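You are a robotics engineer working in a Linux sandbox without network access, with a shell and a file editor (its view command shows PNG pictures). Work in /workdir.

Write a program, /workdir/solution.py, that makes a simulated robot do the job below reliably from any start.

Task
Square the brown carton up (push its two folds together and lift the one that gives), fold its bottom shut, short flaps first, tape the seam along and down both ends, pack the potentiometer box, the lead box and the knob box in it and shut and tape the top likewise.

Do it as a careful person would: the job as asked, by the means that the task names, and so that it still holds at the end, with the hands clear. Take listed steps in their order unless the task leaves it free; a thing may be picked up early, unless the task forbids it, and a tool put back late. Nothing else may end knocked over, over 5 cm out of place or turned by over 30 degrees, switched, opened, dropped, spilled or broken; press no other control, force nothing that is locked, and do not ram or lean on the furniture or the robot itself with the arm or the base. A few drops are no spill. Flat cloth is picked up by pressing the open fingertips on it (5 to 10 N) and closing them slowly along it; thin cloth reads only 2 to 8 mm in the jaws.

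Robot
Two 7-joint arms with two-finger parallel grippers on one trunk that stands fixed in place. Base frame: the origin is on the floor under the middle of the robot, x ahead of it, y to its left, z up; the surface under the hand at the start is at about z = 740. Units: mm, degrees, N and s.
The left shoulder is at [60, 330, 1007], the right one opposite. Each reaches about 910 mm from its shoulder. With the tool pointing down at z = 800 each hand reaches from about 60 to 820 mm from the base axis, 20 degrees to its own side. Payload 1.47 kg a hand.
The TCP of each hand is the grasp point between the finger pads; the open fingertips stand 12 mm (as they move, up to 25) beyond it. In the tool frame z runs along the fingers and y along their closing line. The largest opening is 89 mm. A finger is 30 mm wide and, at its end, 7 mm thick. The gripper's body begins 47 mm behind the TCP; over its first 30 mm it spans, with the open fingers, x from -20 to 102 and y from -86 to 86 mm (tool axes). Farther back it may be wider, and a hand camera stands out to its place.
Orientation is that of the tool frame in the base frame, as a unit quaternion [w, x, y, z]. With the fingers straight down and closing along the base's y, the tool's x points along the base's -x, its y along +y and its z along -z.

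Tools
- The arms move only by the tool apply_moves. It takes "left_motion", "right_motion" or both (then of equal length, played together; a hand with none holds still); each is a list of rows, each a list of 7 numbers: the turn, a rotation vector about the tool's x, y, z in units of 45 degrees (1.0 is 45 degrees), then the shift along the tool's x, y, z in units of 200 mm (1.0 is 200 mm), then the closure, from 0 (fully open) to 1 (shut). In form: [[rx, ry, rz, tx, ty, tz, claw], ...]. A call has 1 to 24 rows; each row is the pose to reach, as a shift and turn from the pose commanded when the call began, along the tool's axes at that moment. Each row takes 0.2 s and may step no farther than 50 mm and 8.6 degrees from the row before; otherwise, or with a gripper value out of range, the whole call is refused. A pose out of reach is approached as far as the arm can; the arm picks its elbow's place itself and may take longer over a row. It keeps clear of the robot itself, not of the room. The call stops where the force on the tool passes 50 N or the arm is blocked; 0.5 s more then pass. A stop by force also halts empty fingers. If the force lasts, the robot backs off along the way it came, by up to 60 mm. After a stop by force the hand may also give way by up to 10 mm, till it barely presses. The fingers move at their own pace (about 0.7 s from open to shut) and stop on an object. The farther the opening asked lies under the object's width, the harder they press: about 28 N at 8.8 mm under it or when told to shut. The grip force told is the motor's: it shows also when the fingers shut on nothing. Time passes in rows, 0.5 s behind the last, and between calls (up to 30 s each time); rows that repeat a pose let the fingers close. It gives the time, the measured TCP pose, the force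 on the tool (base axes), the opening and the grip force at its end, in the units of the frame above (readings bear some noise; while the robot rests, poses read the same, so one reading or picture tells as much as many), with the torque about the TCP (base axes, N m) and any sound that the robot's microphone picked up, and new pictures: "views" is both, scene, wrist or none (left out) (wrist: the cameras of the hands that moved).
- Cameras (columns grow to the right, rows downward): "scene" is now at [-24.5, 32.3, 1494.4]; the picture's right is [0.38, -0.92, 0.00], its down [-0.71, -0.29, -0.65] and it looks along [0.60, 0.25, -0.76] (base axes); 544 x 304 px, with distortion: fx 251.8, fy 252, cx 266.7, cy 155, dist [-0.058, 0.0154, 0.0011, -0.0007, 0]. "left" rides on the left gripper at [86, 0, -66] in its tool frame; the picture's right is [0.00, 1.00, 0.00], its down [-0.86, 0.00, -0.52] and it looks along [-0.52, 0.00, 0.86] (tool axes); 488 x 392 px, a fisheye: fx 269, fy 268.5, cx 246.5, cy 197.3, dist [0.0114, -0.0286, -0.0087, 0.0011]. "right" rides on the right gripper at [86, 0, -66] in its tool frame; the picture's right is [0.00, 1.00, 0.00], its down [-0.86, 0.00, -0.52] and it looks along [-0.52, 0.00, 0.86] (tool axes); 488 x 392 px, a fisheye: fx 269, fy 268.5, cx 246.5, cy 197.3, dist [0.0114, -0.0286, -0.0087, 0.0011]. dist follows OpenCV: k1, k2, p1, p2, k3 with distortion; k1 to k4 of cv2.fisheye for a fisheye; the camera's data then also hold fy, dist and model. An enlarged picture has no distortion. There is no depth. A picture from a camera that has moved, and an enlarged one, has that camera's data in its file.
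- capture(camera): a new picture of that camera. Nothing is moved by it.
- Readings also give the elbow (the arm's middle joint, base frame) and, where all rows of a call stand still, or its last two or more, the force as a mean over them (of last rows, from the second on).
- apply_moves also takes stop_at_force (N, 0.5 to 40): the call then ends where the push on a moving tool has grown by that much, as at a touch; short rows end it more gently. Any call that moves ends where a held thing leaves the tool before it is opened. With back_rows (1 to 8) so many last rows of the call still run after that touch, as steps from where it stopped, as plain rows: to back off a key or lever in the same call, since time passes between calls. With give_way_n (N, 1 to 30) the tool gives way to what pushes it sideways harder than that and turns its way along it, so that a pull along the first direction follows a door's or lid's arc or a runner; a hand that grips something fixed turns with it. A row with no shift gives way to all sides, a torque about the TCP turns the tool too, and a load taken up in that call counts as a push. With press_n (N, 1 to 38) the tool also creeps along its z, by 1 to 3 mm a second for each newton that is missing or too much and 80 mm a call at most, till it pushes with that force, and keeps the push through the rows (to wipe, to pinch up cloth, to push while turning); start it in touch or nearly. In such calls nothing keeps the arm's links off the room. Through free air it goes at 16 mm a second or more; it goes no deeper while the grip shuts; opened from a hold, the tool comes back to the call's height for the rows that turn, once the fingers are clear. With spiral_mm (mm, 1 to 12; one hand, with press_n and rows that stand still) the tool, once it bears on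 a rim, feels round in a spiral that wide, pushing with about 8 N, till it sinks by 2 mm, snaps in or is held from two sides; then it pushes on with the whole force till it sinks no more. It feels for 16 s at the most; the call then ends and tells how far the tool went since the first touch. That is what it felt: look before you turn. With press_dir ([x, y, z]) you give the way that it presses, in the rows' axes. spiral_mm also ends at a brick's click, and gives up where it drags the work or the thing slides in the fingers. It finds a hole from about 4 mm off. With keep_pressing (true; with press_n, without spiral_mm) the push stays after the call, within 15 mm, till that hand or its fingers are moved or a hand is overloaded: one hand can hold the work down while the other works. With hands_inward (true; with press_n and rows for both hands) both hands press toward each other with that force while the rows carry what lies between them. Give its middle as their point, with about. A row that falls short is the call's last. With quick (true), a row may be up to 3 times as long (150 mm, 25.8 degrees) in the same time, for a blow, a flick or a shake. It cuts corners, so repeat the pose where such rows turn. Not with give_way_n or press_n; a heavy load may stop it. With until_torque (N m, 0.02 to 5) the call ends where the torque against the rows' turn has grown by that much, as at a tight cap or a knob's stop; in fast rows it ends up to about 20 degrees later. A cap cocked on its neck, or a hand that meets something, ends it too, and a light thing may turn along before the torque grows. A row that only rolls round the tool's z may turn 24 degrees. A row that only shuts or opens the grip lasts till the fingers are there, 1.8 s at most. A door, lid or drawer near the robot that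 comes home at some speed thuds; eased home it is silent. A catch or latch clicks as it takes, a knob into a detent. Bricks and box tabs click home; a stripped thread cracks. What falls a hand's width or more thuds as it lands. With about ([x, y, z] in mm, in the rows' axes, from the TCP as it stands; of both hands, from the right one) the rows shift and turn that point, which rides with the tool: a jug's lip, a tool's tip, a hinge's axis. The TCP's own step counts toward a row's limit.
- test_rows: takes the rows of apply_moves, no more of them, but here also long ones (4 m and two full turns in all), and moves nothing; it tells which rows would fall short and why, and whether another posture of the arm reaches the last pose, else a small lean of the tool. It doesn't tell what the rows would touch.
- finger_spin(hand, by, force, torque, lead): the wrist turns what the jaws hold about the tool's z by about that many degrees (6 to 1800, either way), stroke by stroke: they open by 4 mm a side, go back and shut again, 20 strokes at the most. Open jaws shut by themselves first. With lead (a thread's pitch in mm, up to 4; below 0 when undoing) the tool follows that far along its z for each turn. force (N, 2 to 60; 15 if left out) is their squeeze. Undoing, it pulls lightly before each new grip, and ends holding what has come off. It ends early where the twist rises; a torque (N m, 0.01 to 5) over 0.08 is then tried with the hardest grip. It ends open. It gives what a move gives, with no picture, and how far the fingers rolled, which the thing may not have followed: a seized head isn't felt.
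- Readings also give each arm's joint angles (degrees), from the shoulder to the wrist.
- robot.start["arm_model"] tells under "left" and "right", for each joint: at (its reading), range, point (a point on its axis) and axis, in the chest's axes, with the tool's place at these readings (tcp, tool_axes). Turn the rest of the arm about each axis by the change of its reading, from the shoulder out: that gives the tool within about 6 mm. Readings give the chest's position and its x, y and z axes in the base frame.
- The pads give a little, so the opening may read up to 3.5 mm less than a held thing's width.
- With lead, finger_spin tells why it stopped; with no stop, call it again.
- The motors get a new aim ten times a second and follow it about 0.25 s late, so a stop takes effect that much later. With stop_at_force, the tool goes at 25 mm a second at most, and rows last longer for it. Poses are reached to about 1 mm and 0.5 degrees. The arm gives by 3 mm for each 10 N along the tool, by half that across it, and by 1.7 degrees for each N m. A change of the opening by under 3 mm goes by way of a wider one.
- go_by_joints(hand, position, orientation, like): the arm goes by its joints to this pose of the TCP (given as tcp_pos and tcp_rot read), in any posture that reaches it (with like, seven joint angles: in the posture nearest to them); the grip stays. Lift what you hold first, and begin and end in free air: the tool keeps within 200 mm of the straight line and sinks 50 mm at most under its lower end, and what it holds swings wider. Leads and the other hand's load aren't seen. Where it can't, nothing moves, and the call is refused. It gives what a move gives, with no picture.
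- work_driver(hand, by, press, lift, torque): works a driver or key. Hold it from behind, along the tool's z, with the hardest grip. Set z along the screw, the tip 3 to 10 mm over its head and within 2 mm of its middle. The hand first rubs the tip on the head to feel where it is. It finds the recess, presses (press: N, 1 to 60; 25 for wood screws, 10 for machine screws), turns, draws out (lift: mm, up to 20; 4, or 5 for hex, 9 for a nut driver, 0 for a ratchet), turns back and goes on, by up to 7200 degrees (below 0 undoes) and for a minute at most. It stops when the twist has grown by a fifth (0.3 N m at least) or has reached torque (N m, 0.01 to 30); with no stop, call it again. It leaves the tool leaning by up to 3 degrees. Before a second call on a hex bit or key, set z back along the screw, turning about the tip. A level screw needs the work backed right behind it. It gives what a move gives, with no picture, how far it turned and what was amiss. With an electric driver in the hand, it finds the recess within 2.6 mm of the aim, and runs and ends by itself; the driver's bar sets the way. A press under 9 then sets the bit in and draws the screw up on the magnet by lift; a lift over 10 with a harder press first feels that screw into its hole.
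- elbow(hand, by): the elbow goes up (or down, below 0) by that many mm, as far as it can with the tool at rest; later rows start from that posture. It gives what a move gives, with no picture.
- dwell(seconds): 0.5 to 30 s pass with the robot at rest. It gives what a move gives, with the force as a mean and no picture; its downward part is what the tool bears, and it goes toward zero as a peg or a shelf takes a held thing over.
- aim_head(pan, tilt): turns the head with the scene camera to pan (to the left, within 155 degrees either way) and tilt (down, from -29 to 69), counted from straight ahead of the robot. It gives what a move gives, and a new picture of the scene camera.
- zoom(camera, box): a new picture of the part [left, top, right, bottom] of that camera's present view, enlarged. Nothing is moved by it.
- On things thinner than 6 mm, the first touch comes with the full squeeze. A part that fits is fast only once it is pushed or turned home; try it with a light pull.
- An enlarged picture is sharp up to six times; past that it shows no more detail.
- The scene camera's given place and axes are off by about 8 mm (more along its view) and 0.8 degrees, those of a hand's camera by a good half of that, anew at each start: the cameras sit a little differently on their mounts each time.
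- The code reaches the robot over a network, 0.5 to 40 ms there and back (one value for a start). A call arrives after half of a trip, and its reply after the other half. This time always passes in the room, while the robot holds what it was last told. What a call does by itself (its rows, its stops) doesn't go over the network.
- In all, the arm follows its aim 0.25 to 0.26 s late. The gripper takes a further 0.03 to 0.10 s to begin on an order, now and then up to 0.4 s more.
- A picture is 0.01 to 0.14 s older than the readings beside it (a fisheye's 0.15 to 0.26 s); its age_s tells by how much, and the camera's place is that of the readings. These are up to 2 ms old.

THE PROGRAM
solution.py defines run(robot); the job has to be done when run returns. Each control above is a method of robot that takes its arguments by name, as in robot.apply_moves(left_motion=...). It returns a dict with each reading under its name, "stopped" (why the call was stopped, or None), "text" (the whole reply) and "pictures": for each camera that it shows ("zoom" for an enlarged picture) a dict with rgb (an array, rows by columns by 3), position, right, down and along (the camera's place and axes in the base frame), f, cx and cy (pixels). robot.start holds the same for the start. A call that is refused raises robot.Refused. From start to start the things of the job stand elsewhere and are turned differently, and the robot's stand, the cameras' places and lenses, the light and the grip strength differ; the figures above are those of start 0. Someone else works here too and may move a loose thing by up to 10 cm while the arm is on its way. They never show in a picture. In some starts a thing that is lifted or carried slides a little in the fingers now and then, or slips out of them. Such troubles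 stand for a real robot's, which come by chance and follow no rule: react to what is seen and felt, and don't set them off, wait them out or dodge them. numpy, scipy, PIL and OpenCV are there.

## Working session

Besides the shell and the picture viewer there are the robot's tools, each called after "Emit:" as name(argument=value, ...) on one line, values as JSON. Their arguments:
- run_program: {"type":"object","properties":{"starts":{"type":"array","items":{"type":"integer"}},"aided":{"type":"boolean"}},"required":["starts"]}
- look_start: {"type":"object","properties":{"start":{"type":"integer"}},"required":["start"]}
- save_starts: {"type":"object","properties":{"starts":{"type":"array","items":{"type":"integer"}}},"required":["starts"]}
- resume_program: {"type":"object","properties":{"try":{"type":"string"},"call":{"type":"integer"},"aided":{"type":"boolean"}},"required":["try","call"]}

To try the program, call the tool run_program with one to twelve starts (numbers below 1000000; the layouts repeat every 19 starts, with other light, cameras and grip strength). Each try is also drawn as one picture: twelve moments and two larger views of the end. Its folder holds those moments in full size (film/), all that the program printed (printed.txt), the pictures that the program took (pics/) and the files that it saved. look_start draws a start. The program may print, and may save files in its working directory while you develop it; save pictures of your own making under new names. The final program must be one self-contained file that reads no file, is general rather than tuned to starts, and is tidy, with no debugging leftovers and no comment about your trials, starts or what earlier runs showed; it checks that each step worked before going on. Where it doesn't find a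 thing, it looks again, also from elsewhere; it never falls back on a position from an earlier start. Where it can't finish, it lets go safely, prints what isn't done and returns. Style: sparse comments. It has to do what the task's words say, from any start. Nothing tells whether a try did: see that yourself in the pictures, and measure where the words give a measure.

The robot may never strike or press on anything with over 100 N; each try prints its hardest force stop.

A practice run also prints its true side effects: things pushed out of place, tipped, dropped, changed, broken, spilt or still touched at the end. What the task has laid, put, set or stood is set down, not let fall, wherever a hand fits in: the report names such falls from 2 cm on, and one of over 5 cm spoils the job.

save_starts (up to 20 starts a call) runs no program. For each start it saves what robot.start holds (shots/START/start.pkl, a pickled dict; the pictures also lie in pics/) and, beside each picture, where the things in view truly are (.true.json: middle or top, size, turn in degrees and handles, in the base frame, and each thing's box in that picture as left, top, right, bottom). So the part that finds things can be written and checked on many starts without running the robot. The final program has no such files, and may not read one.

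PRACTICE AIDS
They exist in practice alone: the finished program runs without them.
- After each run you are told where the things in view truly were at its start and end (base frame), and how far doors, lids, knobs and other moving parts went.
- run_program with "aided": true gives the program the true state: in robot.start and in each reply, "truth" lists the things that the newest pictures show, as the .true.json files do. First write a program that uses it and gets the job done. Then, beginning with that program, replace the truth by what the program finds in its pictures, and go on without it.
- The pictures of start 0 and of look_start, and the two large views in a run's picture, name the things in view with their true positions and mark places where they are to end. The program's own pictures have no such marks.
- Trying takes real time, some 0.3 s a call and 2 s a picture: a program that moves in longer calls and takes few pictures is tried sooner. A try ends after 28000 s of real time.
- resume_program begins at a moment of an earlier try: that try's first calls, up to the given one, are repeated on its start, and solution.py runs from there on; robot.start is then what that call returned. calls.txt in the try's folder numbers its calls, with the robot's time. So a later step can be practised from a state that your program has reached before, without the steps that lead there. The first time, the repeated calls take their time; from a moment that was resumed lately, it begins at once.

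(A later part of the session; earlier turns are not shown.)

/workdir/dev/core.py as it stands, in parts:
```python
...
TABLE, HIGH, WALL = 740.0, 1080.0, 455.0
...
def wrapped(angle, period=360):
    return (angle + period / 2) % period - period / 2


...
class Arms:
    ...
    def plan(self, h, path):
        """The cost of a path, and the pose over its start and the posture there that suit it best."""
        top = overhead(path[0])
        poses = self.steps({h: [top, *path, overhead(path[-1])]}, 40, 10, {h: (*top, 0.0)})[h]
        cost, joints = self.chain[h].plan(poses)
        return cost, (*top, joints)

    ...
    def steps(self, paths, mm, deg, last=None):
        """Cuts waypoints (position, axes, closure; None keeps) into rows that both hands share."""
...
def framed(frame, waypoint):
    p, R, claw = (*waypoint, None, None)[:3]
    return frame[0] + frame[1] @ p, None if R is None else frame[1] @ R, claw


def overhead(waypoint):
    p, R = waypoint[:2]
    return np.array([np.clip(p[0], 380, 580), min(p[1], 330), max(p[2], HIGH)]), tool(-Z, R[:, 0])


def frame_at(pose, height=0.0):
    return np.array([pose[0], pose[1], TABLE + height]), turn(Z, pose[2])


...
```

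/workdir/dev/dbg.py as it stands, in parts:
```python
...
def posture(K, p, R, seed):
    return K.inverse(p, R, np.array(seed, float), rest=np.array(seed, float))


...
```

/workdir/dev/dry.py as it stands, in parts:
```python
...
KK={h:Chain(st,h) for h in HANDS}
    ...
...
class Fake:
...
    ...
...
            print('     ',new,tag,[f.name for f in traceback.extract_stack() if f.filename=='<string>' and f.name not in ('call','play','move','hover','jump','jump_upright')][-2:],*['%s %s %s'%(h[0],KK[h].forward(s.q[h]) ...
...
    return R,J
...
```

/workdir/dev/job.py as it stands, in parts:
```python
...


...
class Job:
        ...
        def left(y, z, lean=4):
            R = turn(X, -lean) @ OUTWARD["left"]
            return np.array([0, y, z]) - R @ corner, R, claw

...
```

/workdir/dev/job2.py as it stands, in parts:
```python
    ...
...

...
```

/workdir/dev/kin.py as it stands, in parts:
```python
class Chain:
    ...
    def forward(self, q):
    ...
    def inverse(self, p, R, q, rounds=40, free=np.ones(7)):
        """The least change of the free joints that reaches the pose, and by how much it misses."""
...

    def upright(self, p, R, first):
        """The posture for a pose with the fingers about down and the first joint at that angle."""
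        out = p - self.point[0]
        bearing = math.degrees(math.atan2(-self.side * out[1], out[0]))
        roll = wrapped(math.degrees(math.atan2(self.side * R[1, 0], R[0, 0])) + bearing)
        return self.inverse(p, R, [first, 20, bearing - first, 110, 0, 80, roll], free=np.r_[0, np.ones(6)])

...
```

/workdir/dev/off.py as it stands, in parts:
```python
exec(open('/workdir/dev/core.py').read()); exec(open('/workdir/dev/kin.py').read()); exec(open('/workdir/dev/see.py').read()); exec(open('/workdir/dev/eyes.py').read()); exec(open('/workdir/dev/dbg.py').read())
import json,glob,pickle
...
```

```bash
        F = self.approach(both(grips(45, max(90, 220 - height) * Z), grips(24), *ahead), height)
        gap = 0.0
        A.move(frame=F, **both(*[grips(gap)] * 3), mm=5)
        while squeeze() < 8.5:
            gap -= np.clip((10.5 - squeeze()) / 2.2, 1, 4)
            if gap < -14:
                raise Failed("the carton isn't between the hands")
            A.move(frame=F, **both(*[grips(gap)] * 3))
        state(self, "squeezed %.1f" % gap)
        *way, (at, Q) = path(*F)
        A.move(**both(*[grips(gap, *w) for w in way], grips(gap, at + 10 * Z, Q)), mm=20)
        state(self, "carried")
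        A.play(**both(grips(gap, at - 7 * Z, Q)), mm=1.5, stop_at_force=3)
        state(self, "set %.1f" % (A.pos("left")[2] - grips(gap, at, Q)["left"][0][2]))
        A.move(**both(grips(4, at, Q), grips(22, at, Q)), mm=6)
        A.move(**both(grips(45, at + max(TABLE + 200 - at[2], 50) * Z - 40 * X, Q)))
        self.stand_back()

    def tip_over(self, half, heights, x):
        """Turns the carton a quarter turn, its near side up; heights are its middle's before, between and after."""
        end = np.array([x, self.place[1], TABLE + heights[2]])

        def path(start, axes):
            yaw, way = rotvec(axes)[2], [(start + 20 * Z, axes)]
            for t in np.linspace(0, 1, 13)[1:]:
                at = start + (end - start) * t
                at[2] = max(at[2] + 20, TABLE + np.interp(t, [0, 0.25, 0.8, 1], np.repeat(heights, [1, 2, 1])))
                way.append((at, turn(Z, yaw * (1 - t)) @ turn(Y, 90 * t)))
            return way + [(end, way[-1][1])]
        self.carry(heights[0], Y, half, unit(X - Z), path)
        self.carton = np.r_[end[:2], 0]

    def straighten(self, middle, model):
        """Turns the standing carton till its seam points at the robot, and sets it on the work place."""
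        for _ in range(5):
            self.carton[2] = wrapped(self.carton[2], 180)
            self.see_carton(model)
            yaw = self.carton[2]
            if abs(yaw) < 4 and np.abs((self.carton[:2] - self.place) / [15, 25]).max() < 1:
                return
            n, half, by = (Y, 78.7, -yaw) if abs(yaw) < 52 else (np.sign(yaw) * X, 113.7, np.sign(yaw) * 43 - yaw)
            end = np.r_[self.place, TABLE + middle + 10]

            def path(start, axes):
                way = [(start + (end - start) * t + 12 * Z, turn(Z, by * t) @ axes) for t in np.linspace(0, 1, 7)]
                return way + [(end, way[-1][1])]
            self.carry(middle + 10, n, half, -Z, path)
            self.carton = np.r_[self.place, yaw + by]
        raise Failed("the carton doesn't stand straight")

    def stand_up(self):
        self.tip_over(113.7, (78.7, 163, ON_FLAPS), self.place[0] - 25)
        self.carton[2] = 90
        self.straighten(ON_FLAPS, lambda: open_model(ON_FLAPS))

    def turn_over(self):
        self.tip_over(78.7, (ON_FLAPS, 182, ON_END), self.place[0] - 10)
        self.see_carton(lying_model)
        self.tip_over(78.7, (ON_END, 138, ON_BOTTOM + 8), self.place[0])
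        self.straighten(ON_BOTTOM, lambda: open_model(ON_BOTTOM))
E
cat > dev/job2.py <<'E'

    def fold(self, middle, splay=0.0):
        """Folds the upper flaps in, the short ones first; these are held past flat till they stay down."""
        A = self.arms
        ends, sides = {"left": X, "right": -X}, {"left": Y, "right": -Y}

        def short(a, off=0.0, up=0.0):
            return {h: on_flap(112 * ends[h] + (47 + up) * Z, ends[h], a, np.interp(a, [0, 90], [64, 50]),
                               leaning(sides[h], 12, 0.1 * ends[h]), off) for h in HANDS}

        def long(a, off=0.0, up=0.0):
            return {h: on_flap(77 * sides[h] + (51 + up) * Z, sides[h], a, np.interp(a, [0, 60, 90], [68, 52, 46]),
                               leaning(sides[h], 27), off) for h in HANDS}
        out, up = 76 * math.sin(math.radians(splay)) + 20, 76 * math.cos(math.radians(splay)) - 86
        F = self.approach(both(short(0, 20, 110), short(0, 20, 45), short(128), long(0, out, 60), long(0, out, up), long(90)), middle)
        A.move(frame=F, **both(short(0, 15), *[short(a) for a in np.linspace(0, 130, 17)]), stop_at_force=25)
        state(self, "short")
        A.call("dwell", seconds=30)
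        A.move(frame=F, **both(*[short(a) for a in (120, 110, 100, 90)], short(90, 0, 30), short(90, 0, 110)))
        state(self, "off"); snap(self)
        A.hover(frame=F, **both(long(0, out, 45)))
        A.move(frame=F, **both(long(0, out, up), *[long(a) for a in np.linspace(0, 90, 13)], long(90, -2)), stop_at_force=20)
        state(self, "long"); snap(self)
        A.call("dwell", seconds=15)
        A.move(frame=F, **both(*[long(a) for a in (80, 70, 60, 50, 40)], long(0, 40, 60)))
        self.stand_back()
        angle, = self.see_carton(lambda a: open_model(middle, 90, 90, a, a), [55], 15)
        if not 40 < angle < 95:
            raise Failed("the flaps aren't folded")
        return angle

    def hand_for(self, gun):
        """The right hand's pose that puts the held gun at a frame."""
        R = gun[1] @ self.held[1].T
        return gun[0] - R @ self.held[0], R

    def pick_gun(self):
        A = self.arms
        for _ in range(4):
            self.stand_back()
            self.gun = self.see("tape gun", "gun", gun_model, self.gun, turns=range(-180, 180, 10))
            self.held = GRIP
            p, R = self.hand_for(frame_at(self.gun))
            joints, _ = A.chain["right"].inverse(p + 130 * Z, R, [math.degrees(math.atan2(p[1] + 330, p[0])), 30, 0, 150, 0, -50, 0])
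            A.jump("right", p + 130 * Z, R, joints)
            A.hover(right=[(p + 45 * Z, R, closure(60))])
            if not self.unmoved("gun", gun_model, self.gun, ("right", "scene")):
                A.shift(100 * Z, "right")
                continue
            A.move(right=[(p, R)], mm=5, stop_at_force=10)
            A.move(right=[(p, R, 1.0)] * 2)
            state(self, "gripped")
            if abs(A.width("right") - 22) < 4:
                A.move(right=[(p + 30 * Z,)], mm=10, holding=True)
                A.move(right=[(p + 70 * Z,), *GUN_WAY], mm=30, deg=6, holding=True)
                return
            A.move(right=[(p, R, closure(60))] * 2 + [(p + 130 * Z,)])
        raise Failed("the tape gun can't be gripped")

    def check_grip(self):
        """Measures how the gun has slid and turned between the pads."""
        A, E = self.arms, self.eyes
        self.held = GRIP
        A.hover(right=[self.hand_for(rolling_at([500, -230, 900], 88))] * 3, mm=30, deg=6, holding=True)

        def held(v):
            return turn(Y, v[2]) @ GRIP[0] + GRIP[1] @ [v[0], 0, v[1]], turn(Y, v[2]) @ GRIP[1]

        def solids(v):
            origin, axes = framed(A.pose("right"), held(v))[:2]
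            return [s @ axes.T + origin for s in gun_model()]
        pic = E.close_up(solids([0, 0, 0]), 40)
        values, share = fit([colour(pic, "gun")], lambda v: [[project(pic, s) for s in solids(v)]], np.zeros(3), [10, 3, 4], REACHES)
        note_grip(self, pic, solids(values), values, share, held(values))
        if share < 0.2:
            raise Failed("the tape gun can't be seen in the hand")
        self.held = held(values)

    def put_gun(self):
        A = self.arms
        p, R = self.hand_for(frame_at(self.gun))
        A.hover(right=[*GUN_WAY[::-1], (p + 70 * Z, R), (p + 25 * Z,)], mm=30, deg=6, holding=True)
        A.play(right=[(p - 6 * Z, R)], mm=3, stop_at_force=4, holding=True)
        state(self, "gun down %.1f" % (A.pos("right") - p)[2])
        p = A.cmd["right"][0]
        A.move(right=[(p, R, closure(60))] * 3 + [(p + 40 * Z,), (p + 150 * Z,)], mm=20)
        self.held = None
        A.jump_upright("right", READY["right"], OUTWARD["right"], 15)
        self.gun = self.see("tape gun", "gun", gun_model, self.gun)

    def tape(self, middle, rest):
        """Rolls the tape up the far wall, along the seam and down the near wall; the long flaps rest at that angle."""
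        A = self.arms
        self.pick_gun()
        self.check_grip()
        lean, upright = leaning(X, -35), tool(-Z, X)

        def hold(a, press=0.0):
            return on_tips([-60, 0, 53 + 54 * math.cos(math.radians(a)) - press], lean, 2 * (77 - 54 * math.sin(math.radians(a))))

        def back(x, y, z):
            return np.array([x + 15, y, z + tip(89)]), upright, 0.0
        aside = [moved(hold(90), [-15, 0, 40]), moved(hold(90), [-15, 150, 90])]
        behind = [back(0, 190, 130), back(122, 150, 110), back(122, 0, 90), back(122, 0, 10)]
        F = self.approach({"left": [moved(hold(rest), 90 * Z), moved(hold(rest), 30 * Z), hold(90), *aside, *behind]}, middle)
        A.move(frame=F, left=[moved(hold(rest), 10 * Z), *[hold(a) for a in np.linspace(rest, 90, 6)], hold(90, 5)], mm=8, stop_at_force=25)
        state(self, "held"); snap(self)
        offset = np.zeros(3)

        def roller(x, z, facing, push, phi):
            """The hand's pose that makes the roller push on the point x, z of a face with that normal."""
            n = turn(Y, -facing) @ X
            return self.hand_for(rolling_at([x, 0, z] + 12 * n - push * give(phi) @ n + offset, phi))

        def roll(*stations):
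            for *passed, (x, z, facing, push, phi) in stations:
                A.move(frame=F, right=[roller(*s) for s in passed] + [roller(x, z, facing, push, phi)] * 2, mm=5, deg=3, holding=True, stop_at_force=20)
                n = turn(Y, -facing) @ X
                felt = (A.force("right") - free) @ F[1] @ n
                if facing % 90 == 0:
                    offset[:] += np.clip(0.7 * (felt - push) * (n @ give(phi) @ n), -4, 4) * n
                note_roll(self, x, z, facing, felt, offset, free)
        A.move(frame=F, right=[roller(130, 110, 0, 0, 88)], mm=30, deg=6, holding=True)
        A.hover(frame=F, right=[roller(130, 60, 0, 0, 88), roller(126, -8, 0, 0, 88)], mm=15, holding=True)
        A.call("dwell", seconds=1)
        free, A.heard = A.force("right"), ""
        roll([(113.7, -8, 0, 3, 88)], [(113.7, -8, 0, 5, 88)], *[[(113.7, z, 0, 5, 88)] for z in (5, 25, 42)],
             [(113.7, 48.8, 0, 5, 88), (113.7, 48.8, 30, 5, 87), (110, 52.8, 60, 5, 86), (110, 52.8, 90, 6, 85), (100, 52.8, 90, 6, 84)],
             *[[(x, 52.8, 90, 7, 82)] for x in (85, 60, 35)])
        if "rip" not in A.heard:
            raise Failed("no tape comes off the roll")
        A.move(frame=F, left=[*aside, behind[0]])
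        roll(*[[(x, 52.8, 90, 6, phi)] for x, phi in ((10, 74), (-15, 64), (-40, 54), (-65, 46), (-85, 42))])
        A.hover(frame=F, left=behind[1:3])
        A.move(frame=F, left=[behind[3], back(114, 0, 10)], mm=10)
        state(self, "backed"); snap(self)
        roll([(-100, 52.8, 90, 4.5, 40)],
             [(-110, 52.8, 90, 4, 40), (-110, 52.8, 120, 4, 40), (-113.7, 48.8, 150, 4, 40), (-113.7, 48.8, 180, 4, 40), (-113.7, 40, 180, 4.5, 40)],
             *[[(-113.7, z, 180, 4.5, 40)] for z in (30, 15, 0, -14, -26)])
        self.save("cut%d" % middle)
        self.cut(F, roller, back)

    def cut(self, F, roller, back):
        A = self.arms
        A.heard = ""
        A.move(frame=F, right=[roller(-130, -26, 180, 0, 40)], mm=4, holding=True)
        for phi in (50, 60, 70):
            A.move(frame=F, right=[roller(-130 - (phi - 40) * 0.9, -26, 180, 0, phi)], mm=4, deg=3, holding=True)
            state(self, "tilt %d %s" % (phi, A.heard))
            if "snap" in A.heard:
                break
        A.move(frame=F, right=[roller(-180, 90, 180, 0, 60)], mm=10, holding=True)
        state(self, "away " + A.heard)
        if "snap" not in A.heard:
            raise Failed("the tape isn't cut")
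        A.move(frame=F, left=[back(122, 0, 10), back(122, 0, 90), back(80, 190, 150)])
        self.stand_back("left")
        self.put_gun()
E
cat > dev/job3.py <<'E'

    def splay(self):
        """Bends the long top flaps outward, so that the hand fits in."""
        A = self.arms

        def spread(a, off=0.0, up=0.0):
            return {h: on_flap(77 * s * Y + (51 + up) * Z, -s * Y, a, np.interp(a, [0, 70], [62, 52]), leaning(s * Y, 27), off)
                    for h, s in SIDE.items()}
        F = self.approach(both(spread(0, -50, 110), spread(0, 14, 50), spread(75)), ON_BOTTOM)
        A.move(frame=F, **both(spread(0, 14), *[spread(a) for a in np.linspace(0, 75, 11)]), stop_at_force=20)
        state(self, "splayed"); snap(self)
        A.call("dwell", seconds=12)
        A.move(frame=F, **both(*[spread(a) for a in (65, 55, 45, 35)], spread(35, 0, 90)))
        self.stand_back()
        angle, = self.see_carton(lambda a: open_model(ON_BOTTOM, 0, 0, -a, -a), [45], 15)
        if angle < 30:
            raise Failed("the top flaps don't stay open")
        return angle

    def box_way(self, box):
        """The best of the grips on a box, and the way round that it goes into the carton."""
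        A, options = self.arms, []
        inward = unit(np.r_[A.chain["left"].point[0][:2] - box[:2], 0])
        for flip in (0, 180):
            B = frame_at(box + [0, 0, flip])
            for lean in (0, 5, 10, 15):
                tilt = turn(B[1][:, 0], -lean * np.sign(inward @ B[1][:, 1]))
                p, R, _ = framed((B[0] + 25 * Z, tilt @ B[1]), moved(BOX_GRIP, -25 * Z))
                hand = HAND @ R.T + p
                near = np.abs((hand - frame_at(self.carton)[0]) @ frame_at(self.carton)[1])[:, :2] - [115, 140]
                crowding = max(hand[:, 1].max() - max(WALL, box[1] + 70), 0) + max(15 - near.max(1).min(), 0)
                for yaw in (90, -90):
                    inside = framed(frame_at(self.carton + [0, 0, yaw]), BOX_GRIP)
                    way = [(p + 190 * Z, R), (p, R), (p + 210 * Z, R), moved(inside, 215 * Z), inside]
                    options.append((A.plan("left", way)[0] + 2 * crowding + 4 * lean, way[:2], yaw))
                if min(option[0] for option in options[-2:]) < 40 + 2 * crowding:
                    break
        _, (above, grip), yaw = min(options, key=lambda option: option[0])
        return above, grip, yaw

    def pack(self, name, x, floor):
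        """Lays a box across the carton, x from its middle and with its underside floor over the table."""
        A, hue = self.arms, BOXES[name]
        for _ in range(5):
            self.stand_back()
            box = self.see(name, hue, box_model, (500, 300, 0), turns=range(-90, 90, 10), known=False)
            above, grip, yaw = self.box_way(box)

            def inside(x, up):
                return framed(frame_at(self.carton), framed(([x, 0, floor + up], turn(Z, yaw)), BOX_GRIP))
            A.enter(left=[above, grip, moved(grip, 210 * Z), inside(0, 215 - floor), inside(x, 0)])
            A.hover(left=[(*above, closure(80)), moved(grip, 60 * Z)])
            if not self.unmoved(hue, box_model, box, ("left", "scene")):
                A.move(left=[above])
                continue
            A.move(left=[moved(grip, 30 * Z)], mm=15)
            A.move(left=[grip], mm=5, stop_at_force=10)
            A.move(left=[(*grip, 1.0)] * 2)
            state(self, "gripped")
            if abs(A.width("left") - 51) > 4:
                A.move(left=[(*grip, closure(80))] * 2 + [above])
                continue
            A.move(left=[moved(grip, 30 * Z)], mm=10, holding=True)
            A.hover(left=[moved(grip, 210 * Z), inside(0.55 * x, 215 - floor)], mm=30, holding=True)
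            self.unmoved("brown", lambda: self.shape, self.carton, ("scene", "left"))
            A.move(left=[inside(0.55 * x, 35), inside(x, 30), inside(x, 10)], mm=8, stop_at_force=10, holding=True)
            state(self, "in")
            A.play(left=[inside(x, -8)], mm=2, stop_at_force=3, holding=True)
            state(self, "down %.1f" % (A.pos("left") - inside(x, 0)[0])[2])
            p = A.cmd["left"][0]
            A.move(left=[(p, None, closure(59))] * 3 + [inside(x, 26), inside(0.55 * x, 40), inside(0.55 * x, 190 - floor)], mm=15)
            self.stand_back()
            self.see_carton(lambda: self.shape)
            return
        raise Failed(f"the {name} can't be gripped")

    def fill(self):
        for name, x, floor in zip(BOXES, (35, -35, 0), (7, 7, 47)):
            self.pack(name, x, floor)
E
python3 - <<'E'
s=open('/workdir/dev/job.py').read()
s=s.replace('''ON_FLAPS, ON_END, ON_BOTTOM = 126.0, 113.7, 53.0
''','''ON_FLAPS, ON_END, ON_BOTTOM = 126.0, 113.7, 53.0
HAND = np.vstack([block((77, 108), (-13, 13), (-66,)), block((-15, 15), (-84, 84), (-60,)), block((-54,), (-15, 15), (-100,))])
BOX_GRIP = np.array([-12, 0, 42.0]), leaning(X, -10)
ROLLER = np.array([141.8, -51.5, 29])
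# the gun's frame in the hand's: held aslant, its handle's end bears on the gripper and can't sink
GRIP = leaning(X, -48).T @ [55, 17, -29] + 6 * Z, leaning(X, -48).T
GUN_WAY = [(np.array([470, -330, 850.0]), tool(X - 0.7 * Z, X)), (np.array([470, -330, 1080.0]), tool(-Z, X)),
           (np.array([500, -300, 1080.0]), tool(-Z, -Y))]
''')
s=s.replace('''def moved(waypoint''','''def rolling_at(roller, phi):
    """The gun's frame with its roller there and its handle raised by phi from pointing at the robot."""
    axes = turn(Y, phi) @ np.column_stack([X, Z, -Y])
    return roller - axes @ ROLLER, axes


def give(phi):
    """How far the held gun's roller yields to a force, in mm a newton."""
    axes = rolling_at(ROLLER, phi)[1]
    return axes @ np.diag([0.4, 2.2, 0]) @ axes.T


def moved(waypoint''')
open('/workdir/dev/job.py','w').write(s)
s=open('/workdir/dev/core.py').read()
s=s[:s.index('\n\ndef gun_axes')]
s=s.replace('''    def plan(self, h, path):''','''    def jump_upright(self, h, p, R, first):
        self.jump(h, p, R, self.chain[h].upright(p, R, first)[0])

    def plan(self, h, path):''')
open('/workdir/dev/core.py','w').write(s)
s=open('/workdir/dev/see.py').read()
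s=s.replace('''def shut_model(''','''def lying_model():
    """The carton on a short wall, its open end towards the robot."""
    return [block((-127, 53), (-78.5, 78.5), (0, 226))]


def shut_model(''')
s=s.replace('SURE = {','REACHES = (24, 16, 10, 6, 4, 3, 3)\nSURE = {')
open('/workdir/dev/see.py','w').write(s)
s=open('/workdir/dev/eyes.py').read()
s=s.replace(", reaches=(24, 16, 10, 6, 4, 3, 3)):","):").replace("guess, spread, reaches)","guess, spread, REACHES)")
open('/workdir/dev/eyes.py','w').write(s)
s=open('/workdir/dev/dev.py').read()
s+='''

def snap(job):
    if job.arms.now.get("truth") is not None:
        job.arms.call("capture", camera="scene")
        note(job, "    carton", [])


def note_grip(job, pic, solids, values, share, held):
    cv2.imwrite("grip_%04d.png" % job.arms.now["clock"], overlay(pic, solids)[..., ::-1])
    s = ""
    g = truth(job.arms).get("red tape gun") if job.arms.now.get("truth") else None
    if g:
        o, G = framed(job.arms.pose("right"), held)[:2]
        s = "centre err %s handle %s" % (np.round(G.T @ (np.array(g["centre"]) - o) - [0, 0, 29], 1), np.round(G.T @ (np.array(g["handles"][0]) - o), 1))
    print("in hand", np.round(values, 1), "%.2f" % share, s)


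def note_roll(job, x, z, facing, felt, offset, free):
    A = job.arms
    print("    roll %.0f %.0f felt %.1f off %s F %s L %s %s" % (x, z, felt, np.round(offset[::2], 1), np.round(A.force("right") - free).astype(int), np.round(A.force("left")).astype(int), " ".join(re.findall(r"heard: (.*)", A.now["text"]))[:30]))
'''
open('/workdir/dev/dev.py','w').write(s)
E
cat > dev/dry.py <<'E'
import sys,pickle,glob,json
src=''.join(open('/workdir/dev/%s.py'%n).read() for n in ('core','kin','see','eyes','job','job2','job3'))
exec(src)
np.set_printoptions(precision=0,suppress=True,linewidth=170)
st=pickle.load(open('/workdir/shots/%s/start.pkl'%(sys.argv[1] if len(sys.argv)>1 else 17),'rb'))
KK={h:Chain(st,h) for h in HANDS}
def links(h,q):
    p,R,pts,ax=KK[h].forward(q); top=p-247*R[:,2]
    return [(pts[0],pts[2],62),(pts[2],pts[3],58),(pts[3],pts[4],58),(pts[4],top,52),(top,p-100*R[:,2],42),(p-60*R[:,2],p+10*R[:,2],18),(p+R@[92,0,-83],p+R@[40,0,-150],20),(p+R@[0,-55,-60],p+R@[0,55,-60],18),(p+R@[-42,0,-90],p+R@[-42,0,-110],13)]
def segd(a,b,c,d):
    t=np.linspace(0,1,7)[:,None]
    return np.linalg.norm((a+(b-a)*t)[:,None]-(c+(d-c)*t)[None],axis=2).min()
class Fake:
    Refused=RuntimeError
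    def __init__(s):
        s.q={h:np.array(st[h+'_joint angles'],float) for h in HANDS}; s.w={h:89. for h in HANDS}; s.t=0; s.calls=0; s.reset(); s.start={**st,**s.reply()}; s.thing=22
    def reset(s): s.stat=dict(wall=0,lim={h:99 for h in HANDS},miss=0,gap=999,mast=999,low=9999,step=0,sink=9999)
    def reply(s):
        r=dict(clock=s.t,stopped=None,text='heard: rip snap',pictures={}); s.calls+=1
        for h in HANDS:
            p,R,_,_=KK[h].forward(s.q[h])
            r.update({h+'_tcp_pos':p,h+'_tcp_rot':to_quat(R),h+'_width':s.w[h],h+'_joint angles':s.q[h].copy(),h+'_wrist_force':np.array([0,30.*SIDE[h],10])})
        return r
    def check(s,hs,jump=False):
        S=s.stat
        for h in hs:
            q=s.q[h];K=KK[h];p,R,pts,ax=K.forward(q)
            if h=='left': S['wall']=max(S['wall'],pts[3,1]+100*abs(ax[3,1])+55,pts[4,1]+80,(HAND@R.T+p)[:,1].max())
            m=np.minimum(q-K.lo,K.hi-q)
            if m.min()<S['lim'][h]%100: S['lim'][h]=int(m.min())+100*(m.argmin()+1)
            S['mast']=min(S['mast'],*[np.hypot(*(pts[3]+(pts[4]-pts[3])*t)[:2]) for t in (0,.3,.6,1)])
            S['low']=min(S['low'],pts[4,2],pts[3,2])
            if jump: S['sink']=min(S['sink'],p[2])
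        S['gap']=min(S['gap'],*[segd(a,b,c,d)-r-t for a,b,r in links('left',s.q['left'])[2:] for c,d,t in links('right',s.q['right'])[2:]]) if np.linalg.norm(KK['left'].forward(s.q['left'])[0]-KK['right'].forward(s.q['right'])[0])<420 else S['gap']
    def apply_moves(s,**kw):
        hs=[h for h in HANDS if h+'_motion' in kw]; P={h:KK[h].forward(s.q[h])[:2] for h in hs}
        n=len(kw[hs[0]+'_motion']); assert n<=24
        for i in range(n):
            for h in hs:
                r=np.array(kw[h+'_motion'][i]); p=P[h][0]+P[h][1]@r[3:6]*200; R=P[h][1]@Rot.from_rotvec(r[:3]*45,degrees=True).as_matrix()
                prev=np.array(kw[h+'_motion'][i-1]) if i else np.zeros(7)
                assert np.linalg.norm(r[3:6]-prev[3:6])*200<=50 and np.linalg.norm(rotvec(Rot.from_rotvec(prev[:3]*45,degrees=True).as_matrix().T@Rot.from_rotvec(r[:3]*45,degrees=True).as_matrix()))<=8.6
                q,m=KK[h].inverse(p,R,s.q[h],8); s.stat['step']=max(s.stat['step'],np.abs(q-s.q[h]).max()); s.q[h]=q; s.stat['miss']=max(s.stat['miss'],m)
                s.w[h]=max(89*(1-r[6]),{'left':51,'right':22}[h])
            if i%2==0 or i==n-1: s.check(hs)
        s.t+=0.2*n+0.5
        return s.reply()
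    def go_by_joints(s,hand,position,orientation,like):
        q,m=KK[hand].inverse(np.array(position),from_quat(orientation),like); s.stat['miss']=max(s.stat['miss'],m); q0=s.q[hand]
        for t in np.linspace(0,1,13): s.q[hand]=q0+(q-q0)*t; s.check([hand],True)
        s.t+=3
        return s.reply()
    def dwell(s,seconds): s.t+=seconds; return s.reply()
    def aim_head(s,**k): return s.reply()
def note(*a): pass
state=snap=note_grip=note_roll=note
class Dry(Job):
    def see(self,what,hue,model,guess,spread=(),**kw):
        return np.array(self.things.get(what,guess),float)
    def unmoved(self,*a): return True
    def save(self,n): pass
    def check_grip(self):
        self.arms.hover(right=[self.hand_for(rolling_at([500, -230, 900], 88))] * 3, mm=30, deg=6, holding=True)
def make(place,things={}):
    R=Fake(); J=Dry(R); J.things=dict(things); J.place=np.array(place,float); J.gun=np.array([520,-330,10.]); J.shape=[]
    J.arms.force=lambda h: np.array([0,40.*SIDE[h],10]) if J.held is None else np.zeros(3)
    return R,J
def stage(R,tag,f):
    R.reset(); t=R.t; c=R.calls
    try: f(); e=''
    except Failed as x: e=str(x)
    S=R.stat; print('%-12s wall %3.0f lim %s %s miss %3.0f gap %3.0f mast %3.0f low %4.0f sink %4.0f step %2.0f  %3.0fs %d calls %s'%(tag,S['wall'],S['lim']['left'],S['lim']['right'],S['miss'],S['gap'],S['mast'],S['low'],S['sink'],S['step'],R.t-t,R.calls-c,e))
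def begin(J):
    A=J.arms
    A.jump_upright("right", READY["right"], OUTWARD["right"], 15)
    for first in (-45,135): A.jump_upright("left", np.array([420, 90, 1150.0]), OUTWARD["left"], first)
    J.stand_back()
def whole(place,flat=None):
    R,J=make(place); print('place',place)
    stage(R,'begin',lambda:begin(J))
    J.carton=np.array(flat or [place[0]-50,50,0.])
    stage(R,'pop',lambda:(J.pop_open(),J.stand_back()))
    stage(R,'overfold',lambda:(J.overfold(25,20),J.stand_back()))
    stage(R,'stand',J.stand_up)
    stage(R,'fold',lambda:J.fold(ON_FLAPS))
    stage(R,'tape',lambda:J.tape(ON_FLAPS,55))
    stage(R,'turn',J.turn_over)
    stage(R,'splay',J.splay)
    stage(R,'fold',lambda:J.fold(ON_BOTTOM,45))
    stage(R,'tape',lambda:J.tape(ON_BOTTOM,55))
if __name__=='__main__':
    for pl in eval(sys.argv[2]): whole(pl)
E
time python3 dev/dry.py 17 '[(470,-50),(470,60),(530,0)]'
```

```text
place (470, -50)
begin        wall 541 lim 720 734 miss   0 gap 256 mast 243 low 1291 sink 1046 step  0   13s 5 calls 
pop          wall 438 lim 433 439 miss   1 gap 185 mast 163 low 1009 sink 1080 step 28   29s 12 calls 
overfold     wall 495 lim 119 437 miss   0 gap 180 mast 238 low 1007 sink 1080 step 10   53s 14 calls 
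stand        wall 519 lim 101 407 miss   7 gap 158 mast 185 low  926 sink 1072 step 37   78s 33 calls 
fold         wall   0 lim 99 99 miss   0 gap 999 mast 999 low 9999 sink 9999 step  0    0s 0 calls the left hand can't reach its work
tape         wall 517 lim 436 401 miss  24 gap  43 mast 207 low  877 sink  903 step 24  116s 50 calls 
turn         wall   0 lim 99 99 miss   0 gap 999 mast 999 low 9999 sink 9999 step  0    0s 0 calls the left hand can't reach its work
splay        wall   0 lim 99 99 miss   0 gap 999 mast 999 low 9999 sink 9999 step  0    0s 0 calls the left hand can't reach its work
fold         wall 461 lim 426 434 miss   1 gap  11 mast 201 low 1066 sink 1076 step 14   73s 13 calls 
tape         wall 503 lim 430 401 miss  47 gap  43 mast 194 low  876 sink  903 step 23  116s 50 calls 
place (470, 60)
begin        wall 541 lim 720 734 miss   0 gap 256 mast 243 low 1291 sink 1046 step  0   13s 5 calls 
pop          wall 438 lim 433 439 miss   1 gap 185 mast 163 low 1009 sink 1080 step 28   29s 12 calls 
overfold     wall 495 lim 119 437 miss   0 gap 180 mast 238 low 1007 sink 1080 step 10   53s 14 calls 
stand        wall 530 lim 101 407 miss   1 gap 110 mast 156 low  926 sink 1080 step 31   78s 33 calls 
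fold         wall 500 lim 338 732 miss   0 gap  -5 mast 217 low 1136 sink 1070 step 14   73s 13 calls 
tape         wall 523 lim 105 408 miss   1 gap  43 mast 134 low  879 sink  903 step 21  112s 50 calls 
turn         wall 529 lim 105 719 miss   1 gap 158 mast 229 low  975 sink 1080 step 30   30s 12 calls the right hand can't reach its work
splay        wall 438 lim 338 447 miss   0 gap  74 mast 201 low 1114 sink 1080 step 11   32s 9 calls 
fold         wall 500 lim 338 726 miss   0 gap  -8 mast 242 low 1065 sink 1068 step 16   73s 13 calls 
tape         wall 539 lim 106 601 miss  34 gap  43 mast  78 low  882 sink  903 step 45  113s 50 calls 
place (530, 0)
begin        wall 541 lim 720 734 miss   0 gap 256 mast 243 low 1291 sink 1046 step  0   13s 5 calls 
pop          wall 438 lim 338 745 miss   1 gap 178 mast 183 low 1009 sink 1080 step 13   29s 12 calls 
overfold     wall 578 lim 338 449 miss   0 gap 176 mast 192 low 1014 sink 1062 step 23   53s 14 calls 
stand        wall 507 lim 113 417 miss   1 gap 144 mast 140 low  935 sink 1053 step 30   78s 33 calls 
fold         wall   0 lim 99 99 miss   0 gap 999 mast 999 low 9999 sink 9999 step  0    0s 0 calls the left hand can't reach its work
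tape         wall 519 lim 428 403 miss  22 gap  43 mast 162 low  878 sink  903 step 24  110s 49 calls 
turn         wall   0 lim 99 99 miss   0 gap 999 mast 999 low 9999 sink 9999 step  0    0s 0 calls the left hand can't reach its work
splay        wall 438 lim 338 459 miss   0 gap  74 mast 213 low 1120 sink 1080 step  8   32s 9 calls 
fold         wall   0 lim 99 99 miss   0 gap 999 mast 999 low 9999 sink 9999 step  0    0s 0 calls the left hand can't reach its work
tape         wall 507 lim 430 601 miss  40 gap  43 mast 133 low  881 sink  903 step 70  110s 49 calls 
real	0m14.750s
user	0m14.708s
sys	0m0.072s
```

```bash
cd /workdir
python3 - <<'E'
s=open('/workdir/dev/dry.py').read()
s=s.replace("""        s.t+=0.2*n+0.5
""","""        s.t+=0.2*n+0.5; s.flag('rows',hs)
""").replace("""        s.t+=3
""","""        s.t+=3; s.flag('jump from %s'%q0,[hand])
""").replace("""    def dwell(""","""    def flag(s,tag,hs):
        S=s.stat; now=dict(wall=S['wall']>468 and round(S['wall']),miss=S['miss']>3 and round(S['miss']),gap=S['gap']<15 and round(S['gap']),mast=S['mast']<135 and round(S['mast']),step=S['step']>30 and round(S['step']))
        new={k:v for k,v in now.items() if v is not False and v!=S.get('_'+k)}
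        for k,v in new.items(): S['_'+k]=v
        if new and VERBOSE:
            import traceback
            print('     ',new,tag,[(f.name,f.lineno) for f in traceback.extract_stack() if f.filename=='<string>' and f.name not in ('call','play','move','hover','jump')][-2:],*[(h,KK[h].forward(s.q[h])[0],s.q[h]) for h in hs])
    def dwell(""").replace("class Fake:","VERBOSE=len(sys.argv)>3\nclass Fake:")
s=s.replace("""[(f.name,f.lineno) for f in traceback.extract_stack() if f.filename=='<string>' and f.name not in ('call','play','move','hover','jump')][-2:],*[(h,KK[h].forward(s.q[h])[0],s.q[h]) for h in hs])""","""[f.name for f in traceback.extract_stack() if f.filename=='<string>' and f.name not in ('call','play','move','hover','jump','jump_upright')][-2:],*['%s %s %s'%(h[0],KK[h].forward(s.q[h])[0],s.q[h]) for h in hs])""")
open('/workdir/dev/dry.py','w').write(s)
E
python3 dev/dry.py 3 '[(500,20)]' v | cut -c1-250
```

```text
place (500, 20)
      {'miss': np.False_, 'gap': np.False_, 'mast': np.False_} jump from [  30.    9.   11.  100.   -2.   71. -139.] [] r [ 450. -270. 1220.] [ 15.  -9.  -5.  84.  -1. 105. 100.]
      {'wall': np.False_} jump from [-32. -19.  25. 126.   8.  72. 170.] [] l [ 420.   90. 1150.] [-45. -20.  63.  93.  18.  95. 109.]
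      {'wall': 472} jump from [-45. -20.  63.  93.  18.  95. 109.] [] l [ 420.   90. 1150.] [ 135.   20. -117.   93.   18.   95.  109.]
begin        wall 472 lim 705 736 miss   0 gap 200 mast 243 low 1249 sink 1003 step  0   13s 5 calls 
      {'wall': np.False_, 'miss': np.False_, 'mast': np.False_} jump from [ 135.   13. -137.   84.    9.  106.   90.] ['approach', 'enter'] l [ 450.  259. 1080.] [ 105.   45. -123.  112.   37.   95.   67.]
      {'gap': np.False_} jump from [ 15.  -9.  -5.  84.  -1. 105. 100.] ['approach', 'enter'] r [ 450. -156. 1080.] [ 30. -10.  -5. 109.  -1.  81. 115.]
      {'mast': 134, 'step': np.False_} rows ['pop_open', 'approach'] l [450. 259. 832.] [ 98.  45. -93. 138.  59.  62.  56.] r [ 450. -156.  835.] [ 30.   6.  -4. 134.  -7.  44. 121.]
pop          wall 438 lim 338 742 miss   0 gap 161 mast 134 low 1010 sink 1080 step 11   29s 12 calls 
      {'wall': np.False_, 'miss': np.False_, 'mast': np.False_} jump from [ 135.   13. -137.   84.    9.  106.   90.] ['approach', 'enter'] l [ 450.  266. 1080.] [ 105.   44. -123.  112.   36.   95.   66.]
      {'gap': np.False_} jump from [ 15.  -9.  -5.  84.  -1. 105. 100.] ['approach', 'enter'] r [ 450. -110. 1080.] [ 30.  -6.  -1. 105.  -0.  81.  29.]
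      {'step': np.False_} rows ['overfold', 'approach'] l [450. 266. 803.] [ 87.  34. -84. 140.  63.  57.  48.] r [ 450. -110.  879.] [ 30.  -1.  -5. 135.  21.  41.   9.]
overfold     wall 445 lim 338 443 miss   0 gap 172 mast 148 low 1015 sink 1080 step 13   53s 14 calls 
      {'wall': np.False_, 'miss': np.False_, 'mast': 127} jump from [ 135.   13. -137.   84.    9.  106.   90.] ['approach', 'enter'] l [ 441.  228. 1080.] [ 105.   50. -123.  112.   41.   99.   48.]
      {'gap': np.False_} jump from [ 15.  -9.  -5.  84.  -1. 105. 100.] ['approach', 'enter'] r [ 441. -134. 1080.] [ 45. -10. -16. 109.  -3.  81. 101.]
      {'mast': 102, 'step': np.False_} rows ['carry', 'approach'] l [441. 207. 827.] [118.  53. -93. 165. 136.  60.   1.] r [ 441. -113.  827.] [ 65.  24. -44. 163. -23. -57. 133.]
      {'miss': 662, 'step': 45} rows ['tip_over', 'carry'] l [483. 156. 884.] [ 46.  48. -57.  89.  56. 116.  81.] r [ 601. -137.  820.] [  36.   87. -101.   29.  -93.  -94.  171.]
      {'wall': 494} rows ['straighten', 'carry'] l [460. 166. 952.] [ 25. -10. -13. 134.  29.  54.  85.] r [ 460. -126.  952.] [-13.  -9.  29. 132.  37.  55.  84.]
stand        wall 494 lim 110 701 miss 662 gap 152 mast 102 low  929 sink  965 step 45   78s 33 calls 
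fold         wall   0 lim 99 99 miss   0 gap 999 mast 999 low 9999 sink 9999 step  0    0s 0 calls the left hand can't reach its work
      {'miss': np.False_, 'mast': np.False_} jump from [ 15.  -9.  -5.  84.  -1. 105. 100.] ['tape', 'pick_gun'] r [ 464. -357.  903.] [-18.  -9. -10. 167. -57. -32.  24.]
      {'step': np.False_} rows ['tape', 'pick_gun'] r [ 464. -357.  818.] [-17.  16.  -3. 168. -29. -52.  -2.]
tape         wall   0 lim 99 409 miss   0 gap 999 mast 327 low  882 sink  903 step 21   18s 8 calls the left hand can't reach its work
      {'wall': np.False_, 'miss': np.False_, 'gap': np.False_, 'mast': np.False_} jump from [ 135.   13. -137.   84.    9.  106.   90.] ['approach', 'enter'] l [ 491.  166. 1080.] [ 135.    7. -118.  102.    7.   82.   86.]
      {'step': np.False_} rows ['carry', 'approach'] l [491. 145. 875.] [ 155.    3. -131.  144.  142.   15.  -34.] r [ 491. -105.  875.] [ 137.  -23. -107.  158.   15.  -37.   80.]
turn         wall 453 lim 108 422 miss   1 gap 134 mast 239 low  982 sink 1074 step 30   14s 7 calls the carton isn't between the hands
splay        wall   0 lim 99 99 miss   0 gap 999 mast 999 low 9999 sink 9999 step  0    0s 0 calls the left hand can't reach its work
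      {'wall': np.False_, 'miss': np.False_, 'gap': np.False_, 'mast': np.False_} jump from [ 156.   -2. -128.  139.  157.   11.  -49.] ['approach', 'enter'] l [ 580.   25. 1080.] [ 30.  29.   1.  59.  -0.  92. 122.]
      {'gap': -13} jump from [ 150.  -24. -113.  154.   23.  -38.   78.] ['approach', 'enter'] r [ 380.   15. 1080.] [ 45.  -2.   2. 100.   0.  81. 136.]
      {'step': np.False_} rows ['fold', 'approach'] l [643.  25. 974.] [ 21.  41.   3.  58.  11.  81. 112.] r [357.  15. 974.] [ 46. -12.   2. 132.   6.  47. 134.]
      {'wall': 483} rows ['fold'] l [500. 197. 980.] [  9.  -4.  -3. 123.  30.  62.  80.] r [ 500. -157.  980.] [ 31.  -4. -20. 123.  30.  59.  86.]
fold         wall 483 lim 517 125 miss   0 gap -13 mast 253 low  983 sink  874 step 13   73s 13 calls 
      {'miss': np.False_, 'mast': np.False_} jump from [ 15.  -9.  -5.  84.  -1. 105. 100.] ['tape', 'pick_gun'] r [ 464. -357.  903.] [-18.  -9. -10. 167. -57. -32.  24.]
      {'step': np.False_} rows ['tape', 'pick_gun'] r [ 464. -357.  818.] [-17.  16.  -3. 168. -29. -52.  -2.]
tape         wall   0 lim 99 409 miss   0 gap 999 mast 327 low  882 sink  903 step 21   18s 8 calls the left hand can't reach its work
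```

```bash
cd /workdir; python3 - <<'E'
s=open('/workdir/dev/kin.py').read()
s=s[:s.index('    def upright(')]+'''    def posture(self, p, R, first, wrist=80):
        """The posture for a pose with the first joint at that angle and the wrist bent that way, and its miss."""
        out = p - self.point[0]
        bearing = math.degrees(math.atan2(-self.side * out[1], out[0]))
        roll = wrapped(math.degrees(math.atan2(self.side * R[1, 0], R[0, 0])) + bearing)
        return self.inverse(p, R, [first, 20, bearing - first, 140 - wrist / 3, 0, wrist, roll], free=np.r_[0, np.ones(6)])

    def strain(self, q, wall):
        """How near a posture is to the joints' ends, to a straight wrist, to the mast and to the wall on the left."""
        _, _, points, axes = self.forward(q)
        elbow, wrist = points[3], points[4]
        leftmost = max(elbow[1] + 100 * abs(axes[3, 1]) + 55, wrist[1] + 80)
        mast = min(np.hypot(*(elbow + (wrist - elbow) * t)[:2]) for t in (0, 0.3, 0.6, 1))
        return (4 * max(leftmost - wall, 0) + 2 * max(165 - mast, 0) + 0.25 * max(1230 - elbow[2], 0)
                + 4 * max(12 - np.minimum(q - self.lo, self.hi - q).min(), 0) + max(25 - abs(q[5]), 0))

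    def plan(self, poses, wrist=80):
        """The cost and the posture for the first pose from which the arm follows the others best."""
        wall = max(WALL, max(p[1] for p, *_ in poses) + 75)
        best = np.inf, None
        for first in range(20 if self.side > 0 else -40, 161, 10):
            start, miss = self.posture(*poses[0][:2], first, wrist)
            if miss > 2 or self.side > 0 and start[1] < 3:
                continue
            q, worst, travel = start, 0.0, 0.0
            for p, R, _ in poses:
                new, miss = self.inverse(p, R, q, 4)
                worst = max(worst, self.strain(new, wall) + 20 * miss + 2 * max(np.abs(new - q).max() - 20, 0))
                travel, q = travel + 0.03 * np.linalg.norm(new - q), new
                if worst + travel > best[0]:
                    break
            else:
                best = worst + travel, start
        return best
'''
open('/workdir/dev/kin.py','w').write(s)
s=open('/workdir/dev/core.py').read()
s=s.replace("self.chain[h].upright(p, R, first)","self.chain[h].posture(p, R, first)")
s=s.replace("top = overhead(path[0])\n","top = overhead(path[0])[0], path[0][1]\n")
s=s.replace("overhead(path[-1])]}, 40, 10,","overhead(path[-1])]}, 40, 8,")
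open('/workdir/dev/core.py','w').write(s)
s=open('/workdir/dev/dry.py').read()
s=s.replace("if v is not False and","if v and")
open('/workdir/dev/dry.py','w').write(s)
E
cat > /tmp/a.py <<'E'
import sys; sys.argv=['x','17']
exec(open('/workdir/dev/dry.py').read().split("if __name__")[0])
R,J=make((500,0)); J.held=GRIP; K=KK['right']; A=J.arms
def path(c,mid,phi,zend,yaw=0):
    F=frame_at([*c,yaw],mid)
    ro=lambda x,z,ph: framed(F,J.hand_for(rolling_at([x,0,z],ph)))
    w=[ro(140,110,88),ro(135,-8,88),ro(120,62,88),ro(35,62,82),ro(-85,62,phi),ro(-121,55,phi),ro(-121,zend,phi),ro(-145,zend,phi),ro(-145,120,phi)]
    return w
for phi,zend in ((40,-26),(44,-15)):
  for mid in (126,53):
    print('phi',phi,'mid',mid)
    for cx in (470,500,530,560):
        row=[]
        for cy in (-60,-20,20,60):
            w=path((cx,cy),mid,phi,zend); poses=A.steps({'right':w},25,6,{'right':(*w[0][:2],0.)})['right']
            c,q=K.plan(poses)
            if q is None: row.append('    none    '); continue
            q0=q
            for p,Rr,_ in poses[:-6]: q,m=K.inverse(p,Rr,q,4)
            row.append('%4.0f j1=%4.0f (%4.0f %4.0f %4.0f)'%(c,q0[0],q[3],q[4],q[5]))
        print(cx,' | '.join(row))
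E
python3 /tmp/a.py
```

```text
phi 40 mid 126
470 2797 j1= -20 ( 180   72   55) |   99 j1=   0 ( 179   84   25) |   61 j1=  20 ( 174   62   -8) |   39 j1=  40 ( 173   -7  -12)
500 1962 j1= -10 ( 180   89   52) |   67 j1=  10 ( 172  104   -5) |   50 j1=  20 ( 175   50  -18) |     none    
530     none     |     none     |     none     |     none    
560     none     |     none     |     none     |     none    
phi 40 mid 53
470 5834 j1=  50 ( 180   -2  140) |   73 j1=  10 ( 173  134    8) |   78 j1=  50 ( 180   35  -35) |   81 j1=  50 ( 172   35  -35)
500  965 j1=   0 ( 180  136   10) |   81 j1=   0 ( 171  142   13) |   72 j1=  40 ( 176   45  -54) |  169 j1=  40 ( 167   49  -56)
530   68 j1=  10 ( 177  147   14) |   68 j1=   0 ( 170  145   20) |  108 j1=  30 ( 175   34  -55) | 2864 j1=  30 ( 166  132   50)
560 19552 j1=   0 (  -2  -48  174) |     none     |     none     |     none    
phi 44 mid 126
470  752 j1= -20 ( 180   79   61) |   82 j1=  10 ( 178   70   21) |   55 j1=  20 ( 173   57    1) |   36 j1=  40 ( 170   -9   -7)
500  361 j1= -10 ( 180   87   58) |   68 j1=   0 ( 174   89   33) |   44 j1=  20 ( 173   46   -8) |     none    
530     none     |     none     |     none     |     none    
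560     none     |     none     |     none     |     none    
phi 44 mid 53
470 4982 j1=  50 ( 180   10   65) |   71 j1=   0 ( 174  121    8) |   53 j1=  40 ( 177   51  -34) |   46 j1=  50 ( 173   26  -28)
500  317 j1=  10 ( 179  123    6) |   63 j1=   0 ( 171  129   13) |   44 j1=  40 ( 177   39  -38) |   82 j1=  40 ( 169   42  -39)
530   69 j1=  10 ( 175  132   11) |   47 j1=   0 ( 170  131   20) |   69 j1=  30 ( 175   34  -42) |  991 j1=  30 ( 164  130   66)
560 19323 j1=   0 (  -2  -41  176) |     none     |     none     |     none    
```

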